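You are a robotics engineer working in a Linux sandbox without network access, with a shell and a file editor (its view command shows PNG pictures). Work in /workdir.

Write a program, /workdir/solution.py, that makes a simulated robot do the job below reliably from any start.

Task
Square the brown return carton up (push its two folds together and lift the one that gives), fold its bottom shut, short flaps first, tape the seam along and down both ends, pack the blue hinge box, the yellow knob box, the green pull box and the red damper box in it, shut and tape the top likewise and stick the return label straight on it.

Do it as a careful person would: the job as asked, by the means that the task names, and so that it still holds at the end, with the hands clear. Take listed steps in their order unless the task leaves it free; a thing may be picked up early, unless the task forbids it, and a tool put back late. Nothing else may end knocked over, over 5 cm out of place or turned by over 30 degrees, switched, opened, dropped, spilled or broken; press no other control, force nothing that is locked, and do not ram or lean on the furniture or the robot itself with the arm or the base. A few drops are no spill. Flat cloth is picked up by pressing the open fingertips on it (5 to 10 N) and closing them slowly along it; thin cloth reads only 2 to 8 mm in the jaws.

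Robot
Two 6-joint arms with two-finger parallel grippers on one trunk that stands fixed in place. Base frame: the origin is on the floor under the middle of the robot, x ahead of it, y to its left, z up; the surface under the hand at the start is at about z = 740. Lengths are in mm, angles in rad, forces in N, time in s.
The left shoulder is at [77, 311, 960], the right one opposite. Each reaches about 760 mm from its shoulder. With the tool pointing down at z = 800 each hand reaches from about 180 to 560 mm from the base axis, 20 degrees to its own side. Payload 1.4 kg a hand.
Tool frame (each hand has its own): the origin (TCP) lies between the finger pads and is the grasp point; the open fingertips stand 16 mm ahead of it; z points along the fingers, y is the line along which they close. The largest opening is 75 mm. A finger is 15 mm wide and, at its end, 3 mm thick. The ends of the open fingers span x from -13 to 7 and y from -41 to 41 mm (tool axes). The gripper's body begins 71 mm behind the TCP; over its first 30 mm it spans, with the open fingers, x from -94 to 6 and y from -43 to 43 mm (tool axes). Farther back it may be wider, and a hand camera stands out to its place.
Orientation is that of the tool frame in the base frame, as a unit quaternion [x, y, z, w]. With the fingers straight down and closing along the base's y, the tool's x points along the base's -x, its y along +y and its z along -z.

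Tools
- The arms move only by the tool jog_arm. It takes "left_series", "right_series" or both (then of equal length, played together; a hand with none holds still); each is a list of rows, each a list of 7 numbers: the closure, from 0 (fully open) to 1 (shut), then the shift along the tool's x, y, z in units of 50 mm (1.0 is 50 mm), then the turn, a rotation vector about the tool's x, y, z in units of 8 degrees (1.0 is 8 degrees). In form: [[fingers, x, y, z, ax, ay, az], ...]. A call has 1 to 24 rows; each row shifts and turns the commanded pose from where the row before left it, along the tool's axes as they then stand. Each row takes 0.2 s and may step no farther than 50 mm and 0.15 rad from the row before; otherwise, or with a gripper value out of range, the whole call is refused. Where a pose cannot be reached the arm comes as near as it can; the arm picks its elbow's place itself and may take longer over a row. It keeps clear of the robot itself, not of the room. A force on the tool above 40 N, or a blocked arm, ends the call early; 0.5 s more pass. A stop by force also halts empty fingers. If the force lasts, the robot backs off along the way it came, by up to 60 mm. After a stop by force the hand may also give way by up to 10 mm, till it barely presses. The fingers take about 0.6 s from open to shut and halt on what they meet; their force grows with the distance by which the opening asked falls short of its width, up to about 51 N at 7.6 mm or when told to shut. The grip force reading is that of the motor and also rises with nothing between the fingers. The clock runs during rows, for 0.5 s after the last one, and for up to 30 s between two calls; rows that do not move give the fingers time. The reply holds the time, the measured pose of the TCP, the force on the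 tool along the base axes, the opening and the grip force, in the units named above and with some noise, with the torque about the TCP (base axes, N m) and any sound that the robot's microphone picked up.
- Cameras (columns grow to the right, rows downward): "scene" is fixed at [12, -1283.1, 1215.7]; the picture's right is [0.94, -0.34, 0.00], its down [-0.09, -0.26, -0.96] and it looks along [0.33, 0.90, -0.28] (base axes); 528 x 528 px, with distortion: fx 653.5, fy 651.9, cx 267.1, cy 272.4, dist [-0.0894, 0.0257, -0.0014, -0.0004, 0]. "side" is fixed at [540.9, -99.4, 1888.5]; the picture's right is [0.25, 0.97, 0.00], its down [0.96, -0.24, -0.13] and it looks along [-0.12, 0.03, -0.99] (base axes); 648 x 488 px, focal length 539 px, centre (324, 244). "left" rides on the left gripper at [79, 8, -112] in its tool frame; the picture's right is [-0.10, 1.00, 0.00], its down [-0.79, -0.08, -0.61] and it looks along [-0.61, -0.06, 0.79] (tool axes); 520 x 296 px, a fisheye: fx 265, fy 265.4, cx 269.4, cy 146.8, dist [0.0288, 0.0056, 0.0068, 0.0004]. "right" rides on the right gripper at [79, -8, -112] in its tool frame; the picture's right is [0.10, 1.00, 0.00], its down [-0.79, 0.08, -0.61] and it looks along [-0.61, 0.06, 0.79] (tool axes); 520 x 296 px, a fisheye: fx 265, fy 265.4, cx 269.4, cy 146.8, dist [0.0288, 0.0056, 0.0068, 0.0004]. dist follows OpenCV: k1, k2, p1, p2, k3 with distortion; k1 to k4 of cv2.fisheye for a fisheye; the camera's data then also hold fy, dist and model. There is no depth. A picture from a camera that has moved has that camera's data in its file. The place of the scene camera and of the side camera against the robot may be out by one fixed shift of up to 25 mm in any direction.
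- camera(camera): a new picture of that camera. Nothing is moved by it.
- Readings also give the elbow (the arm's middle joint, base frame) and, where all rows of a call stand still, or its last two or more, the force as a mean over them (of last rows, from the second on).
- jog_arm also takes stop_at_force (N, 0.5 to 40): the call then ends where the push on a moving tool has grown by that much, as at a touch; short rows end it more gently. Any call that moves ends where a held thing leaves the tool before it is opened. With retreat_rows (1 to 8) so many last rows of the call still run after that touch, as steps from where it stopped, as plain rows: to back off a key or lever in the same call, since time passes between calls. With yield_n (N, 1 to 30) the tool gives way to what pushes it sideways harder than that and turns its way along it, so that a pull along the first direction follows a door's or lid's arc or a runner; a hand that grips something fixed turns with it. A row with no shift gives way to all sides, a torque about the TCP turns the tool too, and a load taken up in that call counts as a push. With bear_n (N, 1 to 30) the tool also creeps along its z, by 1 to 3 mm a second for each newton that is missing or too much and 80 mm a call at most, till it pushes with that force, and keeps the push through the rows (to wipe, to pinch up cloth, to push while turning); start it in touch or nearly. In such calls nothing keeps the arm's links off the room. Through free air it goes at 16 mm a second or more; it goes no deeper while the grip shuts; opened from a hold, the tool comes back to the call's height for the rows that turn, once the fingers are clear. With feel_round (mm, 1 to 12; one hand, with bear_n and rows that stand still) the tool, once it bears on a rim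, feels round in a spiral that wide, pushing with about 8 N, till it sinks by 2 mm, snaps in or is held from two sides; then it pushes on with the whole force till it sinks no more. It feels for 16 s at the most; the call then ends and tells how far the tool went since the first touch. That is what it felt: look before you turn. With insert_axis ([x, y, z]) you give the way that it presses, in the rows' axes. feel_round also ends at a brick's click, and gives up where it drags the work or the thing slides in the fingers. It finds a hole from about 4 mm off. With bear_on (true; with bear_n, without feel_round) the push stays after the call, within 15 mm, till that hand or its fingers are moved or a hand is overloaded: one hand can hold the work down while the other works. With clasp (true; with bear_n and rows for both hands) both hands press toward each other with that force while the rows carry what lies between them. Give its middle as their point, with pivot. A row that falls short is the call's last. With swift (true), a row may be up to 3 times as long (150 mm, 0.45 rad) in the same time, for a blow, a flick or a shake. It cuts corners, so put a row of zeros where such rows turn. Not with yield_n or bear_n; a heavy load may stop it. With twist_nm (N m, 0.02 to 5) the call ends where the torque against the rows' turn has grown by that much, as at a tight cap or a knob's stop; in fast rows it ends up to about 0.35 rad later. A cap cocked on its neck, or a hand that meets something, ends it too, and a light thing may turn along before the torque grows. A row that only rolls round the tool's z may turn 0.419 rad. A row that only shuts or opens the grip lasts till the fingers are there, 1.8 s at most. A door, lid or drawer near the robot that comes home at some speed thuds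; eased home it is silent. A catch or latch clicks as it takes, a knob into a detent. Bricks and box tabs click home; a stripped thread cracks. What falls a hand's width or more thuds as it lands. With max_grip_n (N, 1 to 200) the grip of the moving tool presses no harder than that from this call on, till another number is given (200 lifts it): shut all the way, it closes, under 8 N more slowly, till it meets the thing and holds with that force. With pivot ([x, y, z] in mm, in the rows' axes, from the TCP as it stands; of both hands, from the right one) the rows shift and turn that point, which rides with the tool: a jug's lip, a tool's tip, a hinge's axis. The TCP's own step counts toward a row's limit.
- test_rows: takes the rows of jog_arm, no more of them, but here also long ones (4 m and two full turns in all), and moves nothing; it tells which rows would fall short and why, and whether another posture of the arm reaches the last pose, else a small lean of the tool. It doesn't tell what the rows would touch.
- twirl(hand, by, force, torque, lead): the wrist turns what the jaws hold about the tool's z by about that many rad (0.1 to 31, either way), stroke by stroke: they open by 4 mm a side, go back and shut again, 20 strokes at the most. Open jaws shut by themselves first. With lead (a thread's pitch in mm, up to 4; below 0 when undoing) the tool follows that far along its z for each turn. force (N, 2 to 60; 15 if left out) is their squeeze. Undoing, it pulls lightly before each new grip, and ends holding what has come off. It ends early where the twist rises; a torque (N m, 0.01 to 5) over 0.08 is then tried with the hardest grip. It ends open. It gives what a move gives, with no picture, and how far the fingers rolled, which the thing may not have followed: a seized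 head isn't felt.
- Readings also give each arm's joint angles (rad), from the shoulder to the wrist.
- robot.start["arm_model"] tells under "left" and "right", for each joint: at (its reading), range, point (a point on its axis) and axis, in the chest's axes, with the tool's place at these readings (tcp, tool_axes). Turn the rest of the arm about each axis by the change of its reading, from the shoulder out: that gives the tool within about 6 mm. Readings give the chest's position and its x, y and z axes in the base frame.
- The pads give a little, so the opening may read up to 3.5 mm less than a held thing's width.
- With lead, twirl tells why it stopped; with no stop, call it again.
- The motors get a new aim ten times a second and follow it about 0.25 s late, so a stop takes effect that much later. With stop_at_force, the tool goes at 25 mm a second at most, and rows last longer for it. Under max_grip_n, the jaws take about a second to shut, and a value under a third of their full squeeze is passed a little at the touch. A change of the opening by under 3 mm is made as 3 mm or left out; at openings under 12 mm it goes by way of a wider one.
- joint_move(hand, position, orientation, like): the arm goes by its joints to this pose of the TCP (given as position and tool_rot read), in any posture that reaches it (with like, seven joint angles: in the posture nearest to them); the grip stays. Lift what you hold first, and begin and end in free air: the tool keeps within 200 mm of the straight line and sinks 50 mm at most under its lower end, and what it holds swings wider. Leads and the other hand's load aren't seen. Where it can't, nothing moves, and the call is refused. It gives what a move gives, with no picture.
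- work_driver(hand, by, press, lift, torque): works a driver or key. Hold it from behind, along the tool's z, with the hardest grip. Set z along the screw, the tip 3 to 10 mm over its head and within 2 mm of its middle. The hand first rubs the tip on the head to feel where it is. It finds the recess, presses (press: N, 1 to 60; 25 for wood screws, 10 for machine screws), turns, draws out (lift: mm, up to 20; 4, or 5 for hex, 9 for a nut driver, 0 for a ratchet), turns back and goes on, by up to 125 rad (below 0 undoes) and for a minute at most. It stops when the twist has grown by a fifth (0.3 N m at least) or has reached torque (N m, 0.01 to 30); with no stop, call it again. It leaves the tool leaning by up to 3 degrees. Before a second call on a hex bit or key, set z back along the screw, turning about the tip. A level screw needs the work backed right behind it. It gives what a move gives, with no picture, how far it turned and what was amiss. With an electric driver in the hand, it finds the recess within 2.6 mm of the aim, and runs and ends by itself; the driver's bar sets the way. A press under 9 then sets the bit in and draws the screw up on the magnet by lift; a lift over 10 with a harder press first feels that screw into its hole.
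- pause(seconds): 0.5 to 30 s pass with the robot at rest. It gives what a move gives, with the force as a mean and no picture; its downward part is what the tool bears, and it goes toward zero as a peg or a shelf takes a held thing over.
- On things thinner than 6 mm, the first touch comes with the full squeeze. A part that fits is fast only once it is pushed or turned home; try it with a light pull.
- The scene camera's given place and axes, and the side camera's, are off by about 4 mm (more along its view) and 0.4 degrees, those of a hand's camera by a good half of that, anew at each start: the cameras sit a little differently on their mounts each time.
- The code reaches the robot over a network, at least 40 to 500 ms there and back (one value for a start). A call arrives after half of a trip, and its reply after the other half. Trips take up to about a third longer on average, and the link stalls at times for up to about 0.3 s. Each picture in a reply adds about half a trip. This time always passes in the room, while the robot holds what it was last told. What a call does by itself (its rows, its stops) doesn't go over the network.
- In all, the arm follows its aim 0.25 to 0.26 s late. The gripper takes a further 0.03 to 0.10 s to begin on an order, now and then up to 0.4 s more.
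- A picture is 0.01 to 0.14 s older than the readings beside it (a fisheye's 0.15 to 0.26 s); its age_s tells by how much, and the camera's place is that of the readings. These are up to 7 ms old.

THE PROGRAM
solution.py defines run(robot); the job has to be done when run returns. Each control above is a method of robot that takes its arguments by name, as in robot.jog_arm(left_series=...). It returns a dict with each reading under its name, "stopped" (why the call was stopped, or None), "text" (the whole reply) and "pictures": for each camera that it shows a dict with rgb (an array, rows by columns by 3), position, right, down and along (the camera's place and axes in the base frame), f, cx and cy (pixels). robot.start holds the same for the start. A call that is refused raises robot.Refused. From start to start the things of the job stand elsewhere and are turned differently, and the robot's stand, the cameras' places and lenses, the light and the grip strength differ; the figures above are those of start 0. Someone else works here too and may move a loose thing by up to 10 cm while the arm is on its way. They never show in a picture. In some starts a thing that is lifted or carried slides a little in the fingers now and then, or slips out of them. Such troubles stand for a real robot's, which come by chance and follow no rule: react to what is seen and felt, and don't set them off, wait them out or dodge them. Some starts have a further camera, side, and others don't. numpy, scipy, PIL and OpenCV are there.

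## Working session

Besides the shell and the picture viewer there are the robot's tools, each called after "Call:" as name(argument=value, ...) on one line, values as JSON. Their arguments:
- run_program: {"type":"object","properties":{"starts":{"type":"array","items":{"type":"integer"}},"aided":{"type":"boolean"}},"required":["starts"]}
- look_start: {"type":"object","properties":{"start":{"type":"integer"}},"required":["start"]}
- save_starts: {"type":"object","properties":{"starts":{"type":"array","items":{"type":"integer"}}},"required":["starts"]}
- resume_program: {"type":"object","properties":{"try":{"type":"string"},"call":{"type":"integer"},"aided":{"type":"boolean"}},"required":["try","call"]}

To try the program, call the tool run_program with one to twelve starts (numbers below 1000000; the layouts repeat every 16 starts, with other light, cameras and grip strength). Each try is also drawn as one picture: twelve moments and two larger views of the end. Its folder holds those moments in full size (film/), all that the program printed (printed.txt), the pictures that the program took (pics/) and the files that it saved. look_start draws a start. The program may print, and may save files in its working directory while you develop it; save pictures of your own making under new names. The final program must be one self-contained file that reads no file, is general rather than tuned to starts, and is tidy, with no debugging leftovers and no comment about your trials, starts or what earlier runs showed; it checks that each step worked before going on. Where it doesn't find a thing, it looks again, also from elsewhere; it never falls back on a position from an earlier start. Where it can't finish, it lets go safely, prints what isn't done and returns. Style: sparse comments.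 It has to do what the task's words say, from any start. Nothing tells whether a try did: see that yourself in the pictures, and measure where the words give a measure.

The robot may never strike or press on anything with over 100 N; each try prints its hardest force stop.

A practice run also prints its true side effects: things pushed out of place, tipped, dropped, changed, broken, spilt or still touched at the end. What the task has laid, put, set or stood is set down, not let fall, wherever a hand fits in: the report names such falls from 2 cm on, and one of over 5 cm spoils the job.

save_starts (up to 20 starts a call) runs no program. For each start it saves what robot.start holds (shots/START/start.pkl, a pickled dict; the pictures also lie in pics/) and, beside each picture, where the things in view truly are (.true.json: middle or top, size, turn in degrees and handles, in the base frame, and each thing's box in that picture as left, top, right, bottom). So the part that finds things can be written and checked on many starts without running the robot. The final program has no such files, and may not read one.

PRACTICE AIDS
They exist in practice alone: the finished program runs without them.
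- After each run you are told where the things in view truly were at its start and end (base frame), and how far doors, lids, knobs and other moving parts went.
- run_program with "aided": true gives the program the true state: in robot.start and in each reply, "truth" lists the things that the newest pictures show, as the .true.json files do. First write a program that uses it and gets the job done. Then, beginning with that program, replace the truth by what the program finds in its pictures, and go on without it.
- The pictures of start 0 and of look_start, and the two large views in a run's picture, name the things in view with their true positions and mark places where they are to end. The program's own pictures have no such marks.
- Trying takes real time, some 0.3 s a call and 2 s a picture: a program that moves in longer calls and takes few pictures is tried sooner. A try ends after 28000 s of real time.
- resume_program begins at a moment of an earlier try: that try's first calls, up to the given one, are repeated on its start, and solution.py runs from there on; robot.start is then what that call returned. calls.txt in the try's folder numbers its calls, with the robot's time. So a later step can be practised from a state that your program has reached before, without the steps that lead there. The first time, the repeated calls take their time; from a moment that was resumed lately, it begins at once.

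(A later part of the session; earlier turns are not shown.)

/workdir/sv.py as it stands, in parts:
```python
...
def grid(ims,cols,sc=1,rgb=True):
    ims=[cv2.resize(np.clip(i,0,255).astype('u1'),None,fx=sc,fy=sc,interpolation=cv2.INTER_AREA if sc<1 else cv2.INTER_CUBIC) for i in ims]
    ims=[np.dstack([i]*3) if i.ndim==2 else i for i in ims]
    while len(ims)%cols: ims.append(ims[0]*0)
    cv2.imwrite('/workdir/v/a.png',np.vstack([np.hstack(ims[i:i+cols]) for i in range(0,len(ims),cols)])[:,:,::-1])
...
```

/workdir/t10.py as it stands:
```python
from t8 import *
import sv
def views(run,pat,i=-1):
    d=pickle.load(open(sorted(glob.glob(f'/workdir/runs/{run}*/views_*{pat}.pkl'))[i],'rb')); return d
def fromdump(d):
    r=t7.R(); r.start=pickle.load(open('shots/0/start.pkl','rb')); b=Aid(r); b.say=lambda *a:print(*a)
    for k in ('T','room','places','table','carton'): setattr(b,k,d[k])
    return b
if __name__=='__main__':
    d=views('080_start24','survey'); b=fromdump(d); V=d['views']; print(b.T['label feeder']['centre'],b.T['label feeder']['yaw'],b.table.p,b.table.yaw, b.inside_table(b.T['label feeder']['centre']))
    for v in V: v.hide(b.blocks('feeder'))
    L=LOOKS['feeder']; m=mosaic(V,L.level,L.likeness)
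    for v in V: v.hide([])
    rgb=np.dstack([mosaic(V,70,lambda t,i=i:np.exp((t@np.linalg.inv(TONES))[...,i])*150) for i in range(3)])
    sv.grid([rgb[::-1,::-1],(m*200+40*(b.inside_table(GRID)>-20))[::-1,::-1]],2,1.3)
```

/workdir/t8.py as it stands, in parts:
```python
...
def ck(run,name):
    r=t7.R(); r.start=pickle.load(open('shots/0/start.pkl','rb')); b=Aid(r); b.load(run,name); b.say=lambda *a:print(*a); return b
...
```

Call:
run_program(starts=[24,26,27,30], aided=true)

```text
start 24: the program ran to its end; ended at 653 s after 340 calls; force stops 0; side effects: none; picture: runs/083_start24/film.png
truly, at the start (base frame, mm): brown return carton middle [334.0, 90.0, 742.0], turned -95.0 degrees; blue hinge box middle [233.0, 290.0, 759.0], turned 31.0 degrees; brown return carton inside top [289.0, 93.0, 818.0], turned -95.0 degrees; yellow knob box middle [366.0, 355.0, 759.0], turned 124.0 degrees; green pull box middle [541.0, 288.0, 755.0], turned 21.0 degrees; red damper box middle [639.0, 393.0, 754.0], turned -53.0 degrees; return label middle [466.0, -446.0, 815.0], turned -100.0 degrees; brown return carton back bottom flap middle [233.0, -52.0, 751.0], turned to 0.0 degrees (shut 90.0, open 0.0); brown return carton back wall middle [321.0, -60.0, 751.0], turned to 178.0 degrees (shut 90.0, open 0.0); brown return carton back top flap middle [410.0, -67.0, 751.0], turned to 0.0 degrees (shut 90.0, open 0.0); brown return carton left bottom flap middle [252.0, 132.0, 748.0], turned to 0.0 degrees (shut 90.0, open 0.0); brown return carton front bottom flap middle [245.0, 97.0, 742.0], turned to 0.0 degrees (shut 90.0, open 0.0); brown return carton left wall middle [337.0, 125.0, 748.0], turned to 2.0 degrees (shut 90.0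, open 0.0); brown return carton front top flap middle [422.0, 82.0, 742.0], turned to 0.0 degrees (shut 90.0, open 0.0); brown return carton left top flap middle [421.0, 117.0, 748.0], turned to 0.0 degrees (shut 90.0, open 0.0); red tape gun middle [411.0, -288.0, 769.0], turned -2.0 degrees
truly, at the end (base frame, mm): brown return carton middle [280.0, 132.0, 838.0], turned -3.0 degrees; blue hinge box middle [233.0, 290.0, 759.0], turned 31.0 degrees; brown return carton inside top [283.0, 177.0, 762.0], turned -3.0 degrees; yellow knob box middle [366.0, 355.0, 759.0], turned 124.0 degrees; green pull box middle [541.0, 288.0, 755.0], turned 21.0 degrees; red damper box middle [639.0, 393.0, 754.0], turned -53.0 degrees; return label middle [466.0, -446.0, 815.0], turned -100.0 degrees; brown return carton front top flap middle [275.0, 44.0, 838.0], turned to 0.3 degrees (shut 90.0, open 0.0); brown return carton front bottom flap middle [286.0, 221.0, 837.0], turned to 1.4 degrees (shut 90.0, open 0.0); brown return carton left top flap middle [223.0, 51.0, 789.0], turned to 1.1 degrees (shut 90.0, open 0.0); brown return carton left bottom flap middle [233.0, 220.0, 789.0], turned to 0.4 degrees (shut 90.0, open 0.0); brown return carton left wall middle [228.0, 136.0, 789.0], turned to 38.2 degrees (shut 90.0, open 0.0); brown return carton right top flap middle [445.0, 37.0, 792.0], turned to 0.2 degrees (shut 90.0, open 0.0); brown return carton back top flap middle [392.0, 37.0, 743.0], turned to 1.1 degrees (shut 90.0, open 0.0); brown return carton right wall middle [450.0, 122.0, 792.0], turned to 38.2 degrees (shut 90.0, open 0.0); brown return carton right bottom flap middle [455.0, 207.0, 792.0], turned to -0.1 degrees (shut 90.0, open 0.0)
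truly, parts that move: brown return carton back bottom flap turns from 90 (shut) to 0 (open) degrees: 0 at the start, -9.8 to 9.1 on the way, 1.4 at the end; brown return carton back wall turns from 90 (shut) to 0 (open) degrees: 178 at the start, 45 to 178 on the way, 141.8 at the end; brown return carton back top flap turns from 90 (shut) to 0 (open) degrees: 0 at the start, -1.8 to 1.1 on the way, 1.1 at the end; brown return carton left bottom flap turns from 90 (shut) to 0 (open) degrees: 0 at the start, -0.3 to 1.4 on the way, 0.4 at the end; brown return carton front bottom flap turns from 90 (shut) to 0 (open) degrees: 0 at the start, -1.1 to 1.7 on the way, 1.4 at the end; brown return carton left wall turns from 90 (shut) to 0 (open) degrees: 2 at the start, 2 to 135 on the way, 38.2 at the end; brown return carton front top flap turns from 90 (shut) to 0 (open) degrees: 0 at the start, -0.7 to 1.4 on the way, 0.3 at the end; brown return carton left top flap turns from 90 (shut) to 0 (open) degrees: 0 at the start, 0 to 1.1 on the way, 1.1 at the end

start 26: the program ran to its end; ended at 1231 s after 764 calls; force stops 1, the hardest at 41 N; side effects: rc pulls is still touched; picture: runs/083_start26/film.png
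truly, at the start (base frame, mm): brown return carton middle [416.0, 11.0, 742.0], turned -95.0 degrees; blue hinge box middle [383.0, 306.0, 759.0], turned 113.0 degrees; brown return carton inside top [371.0, 15.0, 818.0], turned -95.0 degrees; yellow knob box middle [424.0, 434.0, 759.0], turned 30.0 degrees; green pull box middle [517.0, 305.0, 755.0], turned 124.0 degrees; red damper box middle [265.0, 289.0, 754.0], turned 118.0 degrees; return label middle [461.0, -487.0, 815.0], turned -78.0 degrees; label feeder middle [486.0, -481.0, 777.0], turned -78.0 degrees; red tape gun middle [470.0, -325.0, 769.0], turned 0.0 degrees; brown return carton right bottom flap middle [314.0, -165.0, 744.0], turned to -0.0 degrees (shut 90.0, open 0.0); brown return carton right wall middle [399.0, -173.0, 744.0], turned to 2.0 degrees (shut 90.0, open 0.0); brown return carton back bottom flap middle [314.0, -130.0, 751.0], turned to 0.0 degrees (shut 90.0, open 0.0); brown return carton back wall middle [402.0, -138.0, 751.0], turned to 178.0 degrees (shut 90.0, open 0.0); brown return carton back top flap middle [491.0, -146.0, 751.0], turned to 0.0 degrees (shut 90.0, open 0.0)
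truly, at the end (base frame, mm): brown return carton middle [457.0, 109.0, 742.0], turned -22.0 degrees; blue hinge box middle [360.0, 357.0, 759.0], turned 111.0 degrees; brown return carton inside top [440.0, 67.0, 819.0], turned -22.0 degrees; yellow knob box middle [424.0, 434.0, 759.0], turned 30.0 degrees; green pull box middle [452.0, 132.0, 913.0], turned 153.0 degrees; red damper box middle [261.0, 296.0, 754.0], turned 122.0 degrees; return label middle [461.0, -487.0, 815.0], turned -78.0 degrees; brown return carton back wall middle [463.0, 107.0, 895.0], turned to 92.6 degrees (shut 90.0, open 0.0); brown return carton back top flap middle [495.0, 188.0, 885.0], turned to 16.3 degrees (shut 90.0, open 0.0); brown return carton back bottom flap middle [436.0, 38.0, 865.0], turned to 52.3 degrees (shut 90.0, open 0.0); brown return carton left bottom flap middle [374.0, 91.0, 817.0], turned to 90.3 degrees (shut 90.0, open 0.0); brown return carton left wall middle [356.0, 149.0, 819.0], turned to 87.4 degrees (shut 90.0, open 0.0); brown return carton left top flap middle [388.0, 227.0, 819.0], turned to 1.3 degrees (shut 90.0, open 0.0); brown return carton right wall middle [564.0, 66.0, 819.0], turned to 87.4 degrees (shut 90.0, open 0.0); brown return carton front bottom flap middle [429.0, 40.0, 772.0], turned to 51.9 degrees (shut 90.0, open 0.0); brown return carton right top flap middle [594.0, 146.0, 818.0], turned to 1.3 degrees (shut 90.0, open 0.0)
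truly, parts that move: brown return carton right bottom flap turns from 90 (shut) to 0 (open) degrees: -0 at the start, -0 to 154.2 on the way, 90 at the end; brown return carton right wall turns from 90 (shut) to 0 (open) degrees: 2 at the start, 2 to 135 on the way, 87.4 at the end; brown return carton back bottom flap turns from 90 (shut) to 0 (open) degrees: 0 at the start, -10.5 to 90.6 on the way, 52.3 at the end; brown return carton back wall turns from 90 (shut) to 0 (open) degrees: 178 at the start, 45 to 178 on the way, 92.6 at the end; brown return carton back top flap turns from 90 (shut) to 0 (open) degrees: 0 at the start, -2 to 32.3 on the way, 16.3 at the end; brown return carton left bottom flap turns from 90 (shut) to 0 (open) degrees: 0 at the start, 0 to 154.6 on the way, 90.3 at the end; brown return carton front bottom flap turns from 90 (shut) to 0 (open) degrees: 0 at the start, -1 to 90.7 on the way, 51.9 at the end; brown return carton left wall turns from 90 (shut) to 0 (open) degrees: 2 at the start, 2 to 135 on the way, 87.4 at the end

start 27: the program ran to its end; ended at 1176 s after 659 calls; force stops 0; side effects: none; picture: runs/083_start27/film.png
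truly, at the start (base frame, mm): brown return carton middle [375.0, 206.0, 742.0], turned -87.0 degrees; blue hinge box middle [298.0, 419.0, 759.0], turned 133.0 degrees; brown return carton inside top [331.0, 203.0, 818.0], turned -87.0 degrees; yellow knob box middle [240.0, 539.0, 759.0], turned -160.0 degrees; green pull box middle [542.0, 427.0, 755.0], turned 2.0 degrees; red damper box middle [452.0, 587.0, 754.0], turned 148.0 degrees; return label middle [508.0, -347.0, 815.0], turned -61.0 degrees; brown return carton back bottom flap middle [295.0, 51.0, 751.0], turned to 0.0 degrees (shut 90.0, open 0.0); brown return carton right bottom flap middle [301.0, 16.0, 744.0], turned to -0.0 degrees (shut 90.0, open 0.0); brown return carton back wall middle [384.0, 56.0, 751.0], turned to 178.0 degrees (shut 90.0, open 0.0); brown return carton right wall middle [386.0, 21.0, 744.0], turned to 2.0 degrees (shut 90.0, open 0.0); brown return carton front bottom flap middle [287.0, 200.0, 742.0], turned to 0.0 degrees (shut 90.0, open 0.0); brown return carton left bottom flap middle [289.0, 236.0, 748.0], turned to 0.0 degrees (shut 90.0, open 0.0); brown return carton back top flap middle [473.0, 61.0, 751.0], turned to 0.0 degrees (shut 90.0, open 0.0); brown return carton left wall middle [373.0, 241.0, 748.0], turned to 2.0 degrees (shut 90.0, open 0.0); red tape gun middle [405.0, -160.0, 769.0], turned 7.0 degrees
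truly, at the end (base frame, mm): brown return carton middle [445.0, 6.0, 866.0], turned -50.0 degrees; blue hinge box middle [298.0, 419.0, 759.0], turned 133.0 degrees; brown return carton inside top [504.0, 55.0, 911.0], turned -50.0 degrees; yellow knob box middle [240.0, 539.0, 759.0], turned -160.0 degrees; green pull box middle [542.0, 427.0, 755.0], turned 2.0 degrees; red damper box middle [452.0, 587.0, 754.0], turned 148.0 degrees; return label middle [508.0, -347.0, 815.0], turned -61.0 degrees; red tape gun middle [343.0, -380.0, 769.0], turned -80.0 degrees; brown return carton left wall middle [432.0, 141.0, 866.0], turned to 89.9 degrees (shut 90.0, open 0.0); brown return carton back wall middle [563.0, 105.0, 866.0], turned to 90.1 degrees (shut 90.0, open 0.0); brown return carton left bottom flap middle [456.0, 112.0, 911.0], turned to 93.2 degrees (shut 90.0, open 0.0); brown return carton left top flap middle [432.0, 141.0, 782.0], turned to 0.0 degrees (shut 90.0, open 0.0); brown return carton back bottom flap middle [533.0, 80.0, 917.0], turned to 90.5 degrees (shut 90.0, open 0.0); label feeder middle [530.0, -335.0, 777.0], turned -61.0 degrees; brown return carton back top flap middle [562.0, 105.0, 778.0], turned to 0.9 degrees (shut 90.0, open 0.0); carton leaflet middle [730.0, 101.0, 873.0], turned -91.0 degrees
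truly, parts that move: brown return carton back bottom flap turns from 90 (shut) to 0 (open) degrees: 0 at the start, -9.4 to 90.6 on the way, 90.5 at the end; brown return carton right bottom flap turns from 90 (shut) to 0 (open) degrees: -0 at the start, -0.1 to 153.9 on the way, 93.3 at the end; brown return carton back wall turns from 90 (shut) to 0 (open) degrees: 178 at the start, 45.6 to 178 on the way, 90.1 at the end; brown return carton right wall turns from 90 (shut) to 0 (open) degrees: 2 at the start, 2 to 134.4 on the way, 89.4 at the end; brown return carton front bottom flap turns from 90 (shut) to 0 (open) degrees: 0 at the start, -0.9 to 90.7 on the way, 90.3 at the end; brown return carton left bottom flap turns from 90 (shut) to 0 (open) degrees: 0 at the start, 0 to 154.3 on the way, 93.2 at the end; brown return carton back top flap turns from 90 (shut) to 0 (open) degrees: 0 at the start, -1.6 to 2.7 on the way, 0.9 at the end; brown return carton left wall turns from 90 (shut) to 0 (open) degrees: 2 at the start, 2 to 134.4 on the way, 89.9 at the end

start 30: the program ran to its end; ended at 2226 s after 1205 calls; force stops 0; side effects: none; picture: runs/083_start30/film.png
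truly, at the start (base frame, mm): brown return carton middle [460.0, 101.0, 742.0], turned -102.0 degrees; blue hinge box middle [371.0, 365.0, 759.0], turned -2.0 degrees; brown return carton inside top [416.0, 110.0, 818.0], turned -102.0 degrees; yellow knob box middle [491.0, 294.0, 759.0], turned 118.0 degrees; green pull box middle [617.0, 329.0, 755.0], turned -30.0 degrees; red damper box middle [679.0, 219.0, 754.0], turned 100.0 degrees; return label middle [680.0, -436.0, 815.0], turned -89.0 degrees; brown return carton back bottom flap middle [342.0, -27.0, 751.0], turned to 0.0 degrees (shut 90.0, open 0.0); brown return carton left bottom flap middle [384.0, 153.0, 748.0], turned to 0.0 degrees (shut 90.0, open 0.0); brown return carton back wall middle [429.0, -45.0, 751.0], turned to 178.0 degrees (shut 90.0, open 0.0); brown return carton front bottom flap middle [373.0, 120.0, 742.0], turned to 0.0 degrees (shut 90.0, open 0.0); brown return carton left wall middle [467.0, 136.0, 748.0], turned to 2.0 degrees (shut 90.0, open 0.0); brown return carton back top flap middle [516.0, -64.0, 751.0], turned to 0.0 degrees (shut 90.0, open 0.0); brown return carton left top flap middle [550.0, 118.0, 748.0], turned to 0.0 degrees (shut 90.0, open 0.0); brown return carton front top flap middle [547.0, 83.0, 742.0], turned to 0.0 degrees (shut 90.0, open 0.0); red tape gun middle [517.0, -265.0, 769.0], turned 4.0 degrees
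truly, at the end (base frame, mm): brown return carton middle [526.0, 203.0, 792.0], turned -91.0 degrees; blue hinge box middle [478.0, 215.0, 766.0], turned -92.0 degrees; brown return carton inside top [449.0, 204.0, 748.0], turned -91.0 degrees; yellow knob box middle [479.0, 217.0, 804.0], turned -90.0 degrees; green pull box middle [418.0, 207.0, 762.0], turned -89.0 degrees; red damper box middle [418.0, 214.0, 791.0], turned -91.0 degrees; return label middle [680.0, -436.0, 815.0], turned -89.0 degrees; red tape gun middle [518.0, -262.0, 769.0], turned 3.0 degrees; brown return carton left top flap middle [451.0, 277.0, 839.0], turned to 89.7 degrees (shut 90.0, open 0.0); brown return carton left wall middle [451.0, 315.0, 792.0], turned to 89.2 degrees (shut 90.0, open 0.0); label feeder middle [706.0, -436.0, 777.0], turned -89.0 degrees; brown return carton back top flap middle [410.0, 203.0, 843.0], turned to 89.9 degrees (shut 90.0, open 0.0); brown return carton back wall middle [372.0, 204.0, 792.0], turned to 90.8 degrees (shut 90.0, open 0.0); brown return carton left bottom flap middle [451.0, 277.0, 745.0], turned to 89.7 degrees (shut 90.0, open 0.0); brown return carton front top flap middle [488.0, 204.0, 843.0], turned to 90.0 degrees (shut 90.0, open 0.0); brown return carton back bottom flap middle [410.0, 203.0, 742.0], turned to 90.0 degrees (shut 90.0, open 0.0)
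truly, parts that move: brown return carton back bottom flap turns from 90 (shut) to 0 (open) degrees: 0 at the start, -10.3 to 90.6 on the way, 90 at the end; brown return carton left bottom flap turns from 90 (shut) to 0 (open) degrees: 0 at the start, 0 to 154.4 on the way, 89.7 at the end; brown return carton back wall turns from 90 (shut) to 0 (open) degrees: 178 at the start, 45.5 to 178 on the way, 90.8 at the end; brown return carton front bottom flap turns from 90 (shut) to 0 (open) degrees: 0 at the start, -1 to 90.6 on the way, 90 at the end; brown return carton left wall turns from 90 (shut) to 0 (open) degrees: 2 at the start, 2 to 134.5 on the way, 89.2 at the end; brown return carton back top flap turns from 90 (shut) to 0 (open) degrees: 0 at the start, -1.1 to 90.4 on the way, 89.9 at the end; brown return carton left top flap turns from 90 (shut) to 0 (open) degrees: 0 at the start, 0 to 101.2 on the way, 89.7 at the end; brown return carton front top flap turns from 90 (shut) to 0 (open) degrees: 0 at the start, -11.9 to 90.4 on the way, 90 at the end
```

```bash
cd /workdir; ./lb L . 14
```

```text
== 083_start24
[221 399s] carton [472 76 742] yaw -91 tilt 0 | lw 92 rb 2 rw 92
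[224 407s] pinched r [375 80 911] miss [0 0 -3] [0 0 0] F [-1 -1 1] o 0
[248 449s] carton [507 88 742] yaw -94 tilt 0 | bb 1 lw 84 rb 2 rw 84
[252 460s] pinched r [409 89 909] miss [1 -2 -2] [0 0 -1] F [0 0 1] o 0
[277 504s] carton [522 91 742] yaw -90 tilt 0 | bb 1 fb 1 lw 77 rb 1 rw 77
[281 515s] pinched r [427 75 910] miss [-2 -1 -3] [0 1 0] F [0 -1 0] o 3
[307 567s] carton [370 -82 866] yaw -85 | bb 1 fb 1 ft 1 lw 80 rb 1 rw 80
[312 584s] short l [447 -2 888] miss [-7 -6 -26] [2 1 -1] F [1 2 12] o 0
[312 584s] short r [469 -175 876] miss [-15 7 -14] [0 4 0] F [-2 -1 10] o 0
[313 584s] carton [384 -53 866] yaw -35 | bt -2 ft 1 lw 8 rb 1 rw 8
[317 614s] carton [360 -139 866] yaw 5 | bb 1 fb 1 lw 42 rw 42
[336 648s] heard: thud
[339 650s] carton [287 132 838] yaw -3 tilt 180 | bb 1 bt 1 fb 1 lt 1 lw 38 rw 38
prog.Trouble: a place is out of the right arm's reach
== 083_start26
[725 1174s] green [570 250 755] 0 (array([17, 0, -98]), False)
[728 1182s] found green hover [571 250 2] err [0 1 0] q91
[731 1184s] over l [571 250 784] miss [-3 0 -4] [0 0 0] F [-2 0 -2] o 60
[732 1186s] down l [572 250 752] miss [-2 0 -2] [0 0 0] F [-1 0 1] o 60
[733 1188s] box l [572 249 750] miss [-1 0 0] [0 0 0] F [-2 0 2] o 39
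[750 1208s] found green [522 300 179] err [1 2 -1] q81
[750 1208s] green [522 300 755] 179 (array([0, 0, -100]), True)
[753 1212s] found green hover [520 298 179] err [-1 0 0] q90
[755 1214s] over l [523 300 781] miss [-1 0 -1] [0 0 0] F [0 0 0] o 60
[756 1215s] down l [520 300 748] miss [2 0 2] [0 -1 0] F [0 0 0] o 60
[757 1217s] box l [518 300 745] miss [4 0 5] [0 -1 0] F [2 0 2] o 39
[764 1231s] stopped in row 10 (left hand): the force on the tool passed its limit at 41 N (the readings are from after the stop); the commanded pose is now the measured o
[764 1231s] self.handle(self.left, name, lambda: self.put_in(name, self.take_box(name, *self.get_ready(name)), SLOTS[name]))
prog.Trouble: stopped in row 10 (left hand): the force on the tool passed its limit at 41 N (the readings are from after the stop); the commanded pose is now the measured
== 083_start27
[649 1158s] found green [530 429 -177] err [2 1 0] q58
[649 1158s] green [530 429 755] -177 (array([0, 0, -100]), False)
[650 1162s] hardest press of base, t: 40 N
[652 1163s] found green hover [530 427 -178] err [2 -1 0] q81
[653 1165s] hardest press of base, t: 40 N
[655 1167s] over l [551 411 833] miss [-43 17 -53] [7 11 -1] F [-2 0 0] o 60
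[656 1168s] hardest press of base, t: 40 N
[656 1168s] down l [557 408 814] miss [-50 20 -64] [7 12 0] F [2 1 0] o 60
[657 1173s] hardest press of base, t: 40 N
[657 1173s] box l [555 407 806] miss [-47 21 -56] [7 11 0] F [-2 0 0] o 0
[657 1173s] MISS the green box was missed
[658 1174s] hardest press of base, t: 40 N
[659 1176s] left hand out of reach, : row 6 (row 6: the arm can't take that pose from this posture; short by 15.0 mm and 0.0 rad) hardest press of base, t: 40 N
prog.Trouble: the green cannot be kept in the hand
== 083_start30
[1095 2047s] heard: rip
[1113 2067s] roller [0 127 11] (130.5, 0, 15, 90, 0) [0.5 -0.8 -2.3] [0. 0. 0.]
[1117 2072s] roller [-1 123 3] (130.5, -10, 5, 90, 0) [0.5 1.6 -5. ] [0. 0. 0.]
[1117 2072s] hold [0. 20. 0.] [70 -12 -71]
[1123 2083s] hold l [428 -50 805] miss [13 -11 43] [-3 -4 0] F [1 -1 0] o 0
[1124 2083s] carton [516 155 792] yaw -90 | bt 90 ft 90 lt 90 lw 89 rt 94 rw 89 | red tape gun [414 170 913] -86.8 91
[1139 2099s] roller [-3 110 -20] (125.5, -58, 5, 90, 0) [1.9 1.4 -11.8] [9. -5.8 0. ]
[1139 2099s] hold l [445 -71 817] miss [-4 10 31] [3 0 0] F [0 -1 0] o 0
[1140 2099s] carton [516 155 792] yaw -90 | bt 90 ft 90 lt 90 lw 89 rt 94 rw 89 | red tape gun [420 155 900] -90.8 93
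[1147 2121s] heard: snap
[1175 2174s] carton [514 206 792] yaw -91 | bt 90 ft 90 lt 90 lw 89 rt 94 rw 89
[1188 2194s] found gun [351 -402 -79] err [2 1 0] q84
[1191 2202s] found gun hover [353 -405 -79] err [4 -2 1] q80
[1195 2208s] gun r [321 -341 761] miss [1 0 1] [0 0 0] F [2 1 1] o 22
```

```bash
cd /workdir && ./lb L . 1000 > v/log; awk '/== 083_start30/{f=1}f' v/log | grep -vE "found|over l|down l|box l|array|heard: rip" | sed 's/ red tape gun//; s/carton //' | cut -c1-140 | tail -92
```

```text
[202 422s] pinched r [373 131 914] miss [-2 -3 -6] [0 1 0] F [0 -2 0] o 2
[229 483s] [367 -92 866] yaw -85 | bb 1 ft 2 lw 90 rb 1 rw 90
[234 499s] short l [431 -5 859] miss [5 -1 2] [-1 -1 0] F [-1 -7 4] o 0
[234 499s] short r [450 -166 862] miss [0 0 -1] [0 0 0] F [0 6 5] o 0
[235 499s] [368 -91 866] yaw -85 | bb 1 ft 2 lb 154 lw 90 rb 154 rw 90
[239 530s] [368 -90 866] yaw -85 | bb 1 ft 2 lw 90 rw 90
[262 572s] [368 -90 866] yaw -85 | bb 1 lw 90 rw 90
[270 590s] astride l [506 -11 913] miss [-1 -1 3] [0 0 0] F [1 0 0] o 26
[270 590s] astride r [355 -47 974] miss [1 0 1] [0 0 0] F [-2 -1 -1] o 0
[271 590s] [368 -91 867] yaw -85 | bb 1 lw 89 rw 89
[290 612s] near l [506 -14 918] miss [-1 2 -2] [1 0 0] F [3 0 -1] o 26
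[290 612s] near r [431 -76 924] miss [-5 1 -4] [-1 1 0] F [0 2 7] o 0
[291 612s] [377 -107 866] yaw -79 | bb 1 ft 2 lw 90 rw 90
[296 622s] [362 -99 866] yaw -84 | bb 69 ft 6 lw 91 rb 95 rw 91
[302 634s] [360 -99 866] yaw -84 | bt -1 ft 7 lw 91 rb 95 rw 91
[306 650s] [365 -98 866] yaw -83 | bb 53 fb 54 ft 2 lw 90 rw 90
[328 694s] [365 -98 866] yaw -83 | bb 53 fb 54 ft 2 lw 90 rw 90
[328 694s] off [-4.3 -3.1 2.2]
[347 723s] gun r [324 -348 762] miss [0 -1 0] [0 0 0] F [-1 0 0] o 22
[361 747s] [365 -98 866] yaw -83 | ft 2 lw 90 rw 90 | [462 -305 1096] -74.8 93
[393 784s] roller [-22 -116 -26] (-75, 12, 70, 0, 12) [10.1 6.5 0. ] [0. 0. 0.]
[397 794s] heard: snap
[425 825s] roller [-1 128 4] (130.5, 0, 15, 90, 0) [0.7 -0.6 -1.2] [0. 0. 0.]
[430 830s] roller [0 129 2] (130.5, -10, 0, 90, 0) [0.5 0.3 -3.5] [0. 0. 0.]
[430 830s] hold [-0. 20. 0.] [70 -12 -71]
[436 842s] hold l [424 -59 871] miss [15 -10 49] [-4 -5 1] F [0 1 -1] o 0
[437 842s] [345 152 866] yaw -82 | bt 1 lw 89 rw 89 | [405 174 977] -82.8 92
[452 858s] roller [2 119 -18] (125.5, -58, 0, 90, 0) [0.5 0.7 -12. ] [7.9 -5.4 0. ]
[452 858s] hold l [441 -76 877] miss [-3 7 43] [1 -2 0] F [-1 1 -1] o 0
[453 858s] [353 153 866] yaw -82 | bt 1 lw 89 rb 95 rw 89 | [414 158 975] -86.8 97
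[541 1012s] red [669 222 754] 102 None
[541 1012s] rake 40 [69 15 -71]
[605 1122s] [466 -36 866] yaw -84 | lw 89 rw 89
[608 1133s] clamp l [483 74 888] miss [-1 5 -3] [1 0 0] F [-3 8 0] o 0
[608 1133s] clamp r [505 -144 881] miss [2 -3 4] [-1 -1 0] F [5 -7 0] o 0
[634 1189s] [515 -31 895] yaw -82 tilt 180 | bt 1 lw 89 rw 89
[637 1198s] pinched r [421 -42 914] miss [-2 -3 -6] [0 2 0] F [0 0 0] o 2
[664 1254s] [489 41 792] yaw -83 | bt 1 lw 89 rw 89
[693 1306s] in l [389 30 774] miss [-9 9 -11] [2 2 0] F [-1 1 0] o 39
[694 1306s] [487 40 793] yaw -82 | bt 1 lw 89 rw 89 | green pull box [389 29 773] -83.8 4
[695 1308s] the left forearm leant o: 
[697 1311s] [486 38 792] yaw -83 | bt 1 lw 89 rw 89 | green pull box [384 29 762] -81.8 0
[719 1352s] [486 38 792] yaw -83 | bt 1 lw 89 rw 89
[749 1404s] in l [437 43 772] miss [-1 0 -5] [0 0 0] F [1 -1 1] o 54
[750 1404s] [486 38 792] yaw -83 | bt 1 lw 89 rw 89 | blue hinge box [435 43 772] -82.8 7
[753 1409s] [487 39 792] yaw -82 | bt 1 lw 89 rw 89 | blue hinge box [438 44 766] -83.8 0
[774 1447s] [487 39 792] yaw -82 | bt 1 lw 89 rw 89
[804 1505s] in l [380 34 797] miss [-2 1 -5] [0 0 0] F [0 0 0] o 44
[805 1505s] [487 39 792] yaw -82 | lw 89 rw 89 | red damper box [378 35 797] -82.8 6
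[808 1510s] [485 37 792] yaw -83 | lw 89 rw 89 | red damper box [377 35 791] -83.8 0
[829 1549s] [485 37 792] yaw -83 | lw 89 rw 89
[860 1608s] in l [437 42 809] miss [-1 0 -4] [0 0 0] F [1 -1 3] o 49
[861 1608s] [485 37 792] yaw -83 | lw 89 rw 89 | yellow knob box [436 45 809] -81.8 8
[864 1613s] [486 37 792] yaw -83 | lw 89 rw 89 | yellow knob box [437 46 804] -81.8 0
[887 1658s] [486 37 792] yaw -83 | lw 89 rw 89
[887 1658s] off [-26. 114.7 2.2]
[896 1679s] shifted l [433 24 823] miss [2 4 -1] [0 0 0] F [-4 6 2] o 0
[896 1679s] shifted r [456 -197 822] miss [-1 -1 0] [0 0 0] F [-1 -4 1] o 0
[918 1725s] [523 -78 792] yaw -85 | lw 89 rw 89
[918 1725s] off [1.4 -1.1 0.2]
[923 1742s] short l [439 -33 833] miss [3 -3 1] [-1 -1 0] F [-1 1 6] o 0
[923 1742s] short r [453 -168 789] miss [1 2 0] [1 0 0] F [-2 6 3] o 0
[924 1742s] [523 -78 792] yaw -85 | lt 101 lw 89 rt 154 rw 89
[928 1773s] [523 -78 792] yaw -85 | lt 60 lw 89 rt 94 rw 89
[950 1812s] [523 -78 792] yaw -85 | lt 60 lw 89 rt 94 rw 89
[958 1832s] astride l [508 -17 844] miss [-1 3 -1] [0 0 0] F [2 0 1] o 26
[958 1832s] astride r [357 -48 903] miss [1 -1 -1] [0 0 0] F [-3 0 0] o 0
[959 1832s] [523 -78 792] yaw -85 | lt 86 lw 89 rt 94 rw 89
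[978 1854s] near l [512 -12 843] miss [-5 -2 0] [-1 1 -1] F [-2 0 0] o 26
[978 1854s] near r [431 -78 850] miss [-2 1 -2] [0 0 0] F [0 0 7] o 0
[979 1854s] [523 -77 792] yaw -84 | bt 90 lt 90 lw 89 rt 94 rw 89
[984 1865s] [519 -72 792] yaw -84 | bt 90 ft 69 lt 90 lw 89 rt 94 rw 89
[990 1876s] [519 -72 792] yaw -84 | bt 90 ft 90 lt 90 lw 89 rt 94 rw 89
[994 1892s] [519 -72 792] yaw -84 | bt 53 ft 52 lt 88 lw 89 rt 94 rw 89
[1016 1932s] [519 -72 792] yaw -84 | bt 53 ft 52 lt 88 lw 89 rt 94 rw 89
[1016 1932s] off [-2.2 3.8 1.2]
[1035 1966s] gun r [322 -349 761] miss [3 -1 1] [0 0 0] F [1 0 1] o 22
[1049 1990s] [519 -72 792] yaw -84 | bt 90 ft 90 lt 90 lw 89 rt 94 rw 89 | [459 -300 1095] -75.8 93
[1061 2005s] heard: snap, rip
[1081 2027s] roller [-16 -113 -15] (-75, 12, 70, 0, 12) [9.9 6.8 0. ] [0. 0. 0.]
[1087 2038s] heard: snap
[1113 2067s] roller [0 127 11] (130.5, 0, 15, 90, 0) [0.5 -0.8 -2.3] [0. 0. 0.]
[1117 2072s] roller [-1 123 3] (130.5, -10, 5, 90, 0) [0.5 1.6 -5. ] [0. 0. 0.]
[1117 2072s] hold [0. 20. 0.] [70 -12 -71]
[1123 2083s] hold l [428 -50 805] miss [13 -11 43] [-3 -4 0] F [1 -1 0] o 0
[1124 2083s] [516 155 792] yaw -90 | bt 90 ft 90 lt 90 lw 89 rt 94 rw 89 | [414 170 913] -86.8 91
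[1139 2099s] roller [-3 110 -20] (125.5, -58, 5, 90, 0) [1.9 1.4 -11.8] [9. -5.8 0. ]
[1139 2099s] hold l [445 -71 817] miss [-4 10 31] [3 0 0] F [0 -1 0] o 0
[1140 2099s] [516 155 792] yaw -90 | bt 90 ft 90 lt 90 lw 89 rt 94 rw 89 | [420 155 900] -90.8 93
[1147 2121s] heard: snap
[1175 2174s] [514 206 792] yaw -91 | bt 90 ft 90 lt 90 lw 89 rt 94 rw 89
[1195 2208s] gun r [321 -341 761] miss [1 0 1] [0 0 0] F [2 1 1] o 22
```

```bash
cd /workdir && for s in 26 27; do ./ll 083_start$s | awk '/CHECKPOINT long/{f=1} /CHECKPOINT taped/{f=0} f' | grep -vE "found" | sed 's/ red tape gun//; s/carton //' | awk '/heard: rip$/{r++;next}{printf "%s%s\n",$0,(r?" (rip x" r " before)":""); r=0}' | cut -c1-150; done; ls runs/083_start30/ | grep -E "shot|held|pressed" | tr '\n' ' '; grep -n "roller" runs/069*/log.txt | head -8 | cut -c1-150
```

```text
[330 598s] CHECKPOINT long
[353 635s] [373 -103 866] yaw -80 | bb 53 fb 54 ft 2 lw 90 rw 90
[353 635s] off [3.2 -5.6 4.8]
[361 651s] shifted l [435 28 843] miss [0 0 -3] [0 0 0] F [0 4 -1] o 0
[361 651s] shifted r [453 -193 838] miss [2 -5 2] [-1 -1 0] F [0 -3 0] o 0
[384 692s] [370 -90 866] yaw -85 | bb 53 fb 54 ft 1 lw 89 rw 89
[384 692s] off [1.3 1.6 -0.2]
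[403 721s] gun r [265 -369 762] miss [-1 0 0] [0 0 0] F [1 0 0] o 22
[417 742s] [369 -90 866] yaw -85 | bt 1 ft 2 lw 90 rw 90 | [469 -301 1099] -70.2 95
[449 770s] roller [-15 -113 -27] (-75, 12, 70, 0, 12) [10.5 5.9 0. ] [0. 0. 0.] (rip x1 before)
[463 787s] heard: snap
[481 802s] roller [3 126 9] (130.5, 0, 15, 90, 0) [-0.1 -0.2 -2.2] [0. 0. 0.]
[486 806s] roller [1 131 1] (130.5, -10, 0, 90, 0) [-1. 0.6 -5.2] [0. 0. 0.]
[486 806s] hold [-0. 20. 0.] [70 -12 -71]
[493 817s] hold l [431 -54 872] miss [13 -9 49] [-4 -5 0] F [-2 2 1] o 0
[494 817s] [323 141 866] yaw -73 | bb 73 fb 70 lw 92 rw 92 | [432 176 993] -83.2 94
[509 829s] roller [3 121 -27] (125.5, -58, 0, 90, 0) [0.3 0.4 -12. ] [7.9 -5.6 0. ]
[509 829s] hold l [447 -70 876] miss [-2 7 44] [1 -3 0] F [0 -1 0] o 0
[510 829s] [329 142 866] yaw -72 | bt 5 lw 92 rw 92 | [437 165 974] -85.2 96
[326 662s] CHECKPOINT long
[347 699s] [380 -95 866] yaw -83 | bb 53 fb 54 ft 2 lw 89 rw 89
[347 699s] off [11.3 -1.8 2.3]
[366 728s] gun r [302 -331 761] miss [0 0 1] [0 0 0] F [-1 -1 -1] o 22
[381 753s] [380 -95 866] yaw -83 | ft 2 lw 89 rb 95 rw 89 | [486 -302 1096] -76.7 92
[413 786s] heard: snap (rip x1 before)
[413 786s] roller [-19 -116 -30] (-75, 12, 70, 0, 12) [9.8 6.9 0. ] [0. 0. 0.]
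[445 824s] roller [-1 130 2] (130.5, 0, 15, 90, 0) [0.4 -0.6 -0.8] [0. 0. 0.]
[450 828s] roller [0 130 -1] (130.5, -10, 0, 90, 0) [0.4 -0.2 -2.1] [0. 0. 0.]
[450 828s] hold [0. 20. 0.] [70 -12 -71]
[456 839s] hold l [440 -58 869] miss [14 -8 51] [-3 -5 1] F [-1 0 0] o 0
[457 839s] [350 147 866] yaw -73 | bt 1 lw 89 rw 89 | [423 180 976] -82.7 92
[472 854s] roller [4 120 -23] (125.5, -58, 0, 90, 0) [0.4 0.6 -12. ] [7.9 -5.5 0. ]
[472 854s] hold l [458 -74 875] miss [-4 8 46] [1 -2 0] F [-1 0 -1] o 0
[473 854s] [361 146 866] yaw -73 | bt 1 lw 89 rw 89 | [433 163 975] -86.7 96
shot_0174_scene.pkl shot_0199_scene.pkl shot_0229_scene.pkl shot_0235_scene.pkl shot_0239_scene.pkl shot_0262_scene.pkl shot_0271_scene.pkl shot_0291_scene.pkl shot_0296_scene.pkl shot_0302_scene.pkl shot_0306_scene.pkl shot_0328_scene.pkl shot_0361_scene.pkl shot_0437_scene.pkl shot_0453_scene.pkl shot_0605_scene.pkl shot_0634_scene.pkl shot_0664_scene.pkl shot_0694_scene.pkl shot_0697_scene.pkl shot_0719_scene.pkl shot_0750_scene.pkl shot_0753_scene.pkl shot_0774_scene.pkl shot_0805_scene.pkl shot_0808_scene.pkl shot_0829_scene.pkl shot_0861_scene.pkl shot_0864_scene.pkl shot_0887_scene.pkl shot_0918_scene.pkl shot_0924_scene.pkl shot_0928_scene.pkl shot_0950_scene.pkl shot_0959_scene.pkl shot_0979_scene.pkl shot_0984_scene.pkl shot_0990_scene.pkl shot_0994_scene.pkl shot_1016_scene.pkl shot_1049_scene.pkl shot_1124_scene.pkl shot_1140_scene.pkl shot_1175_scene.pkl views_0134_held.pkl views_0349_held.pkl views_0353_held.pkl views_0360_pressed.pkl views_0459_held.pkl views_1037_held.pkl views_1041_held.pkl views_1048_pressed.pkl views_1146_held.pkl views_1197_held.pkl 10:[195 355s] roller [ -1 129 -10] (130.5, -10, 0, 90, 0) [ 0.9 -0.5 -0.5] [0. 0. 0.]
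18:[218 383s] roller [  6 131 -61] (125.5, -58, 0, 90, 0) [ 1.2 -0.3 -0.8] [ 2.1 -3.1  0. ]
22:[237 407s] roller [  1 128 -57] (128.5, -58, 40, 90, 0) [-0.1 -0.4  0.4] [0. 0. 0.]
24:[246 416s] roller [  1 134 -59] (135.5, -58, 60, 90, 0) [-0.4 -0.7  0.3] [0. 0. 0.]
26:[253 422s] roller [  0 175 -58] (175.5, -58, 60, 90, 0) [ 0.6 -0.4 -1.6] [0. 0. 0.]
```

```bash
cd /workdir && grep CHECK runs/083_start24/log.txt runs/083_start30/log.txt | cut -d/ -f2- | sed 's/log.txt://; s/CHECKPOINT//' | tr '\n' ' '; cat > t11.py <<'E'
from t10 import *
b=ck('083_start24','square'); d=views('083_start24','lying',0); T=d['T']; print({k:(I(t['centre']),t.get('now')) for k,t in T.items() if 'flap' in k or 'wall' in k})
ims=[v.rgb[::-1,::-1] for v in d['views']]; sv.grid(ims,3,.8)
E
rm -f v/a.png; python3 t11.py; ls runs/083_start24/film
```

```text
083_start24/[114 184s]  survey 083_start24/[141 223s]  parked 083_start24/[176 295s]  ready 083_start24/[200 364s]  square 083_start24/[286 529s]  stood 083_start24/[318 615s]  short 083_start30/[113 217s]  survey 083_start30/[142 266s]  parked 083_start30/[157 298s]  ready 083_start30/[178 371s]  square 083_start30/[207 437s]  stood 083_start30/[240 532s]  short 083_start30/[307 652s]  long 083_start30/[467 891s]  taped 083_start30/[585 1087s]  cleared 083_start30/[612 1148s]  tipped 083_start30/[642 1210s]  open 083_start30/[698 1313s]  green 083_start30/[754 1411s]  blue 083_start30/[809 1512s]  red 083_start30/[865 1615s]  yellow 083_start30/[929 1775s]  short2 083_start30/[995 1894s]  long2 083_start30/[1154 2132s]  taped2 083_start30/[1176 2177s]  freed 083_start30/[1205 2226s]  gun {'back bottom flap': (array([383,  84, 896]), -0.3), 'back wall': (array([472,  83, 895]), 87.5), 'back top flap': (array([561,  80, 895]), 0.0), 'left bottom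 flap': (array([390, 192, 819]), 0.0), 'front bottom flap': (array([383,  77, 742]), -0.0), 'left wall': (array([475, 191, 819]), 92.5), 'front top flap': (array([561,  74, 742]), 0.5), 'left top flap': (array([560, 189, 819]), 0.0), 'right top flap': (array([554, -35, 819]), -0.0), 'right wall': (array([470, -33, 819]), 92.5), 'right bottom flap': (array([385, -31, 818]), 1.5)}
00_0s.png
01_40s.png
02_66s.png
03_103s.png
04_149s.png
05_216s.png
06_302s.png
07_356s.png
08_449s.png
09_567s.png
10_614s.png
11_653s.png
```

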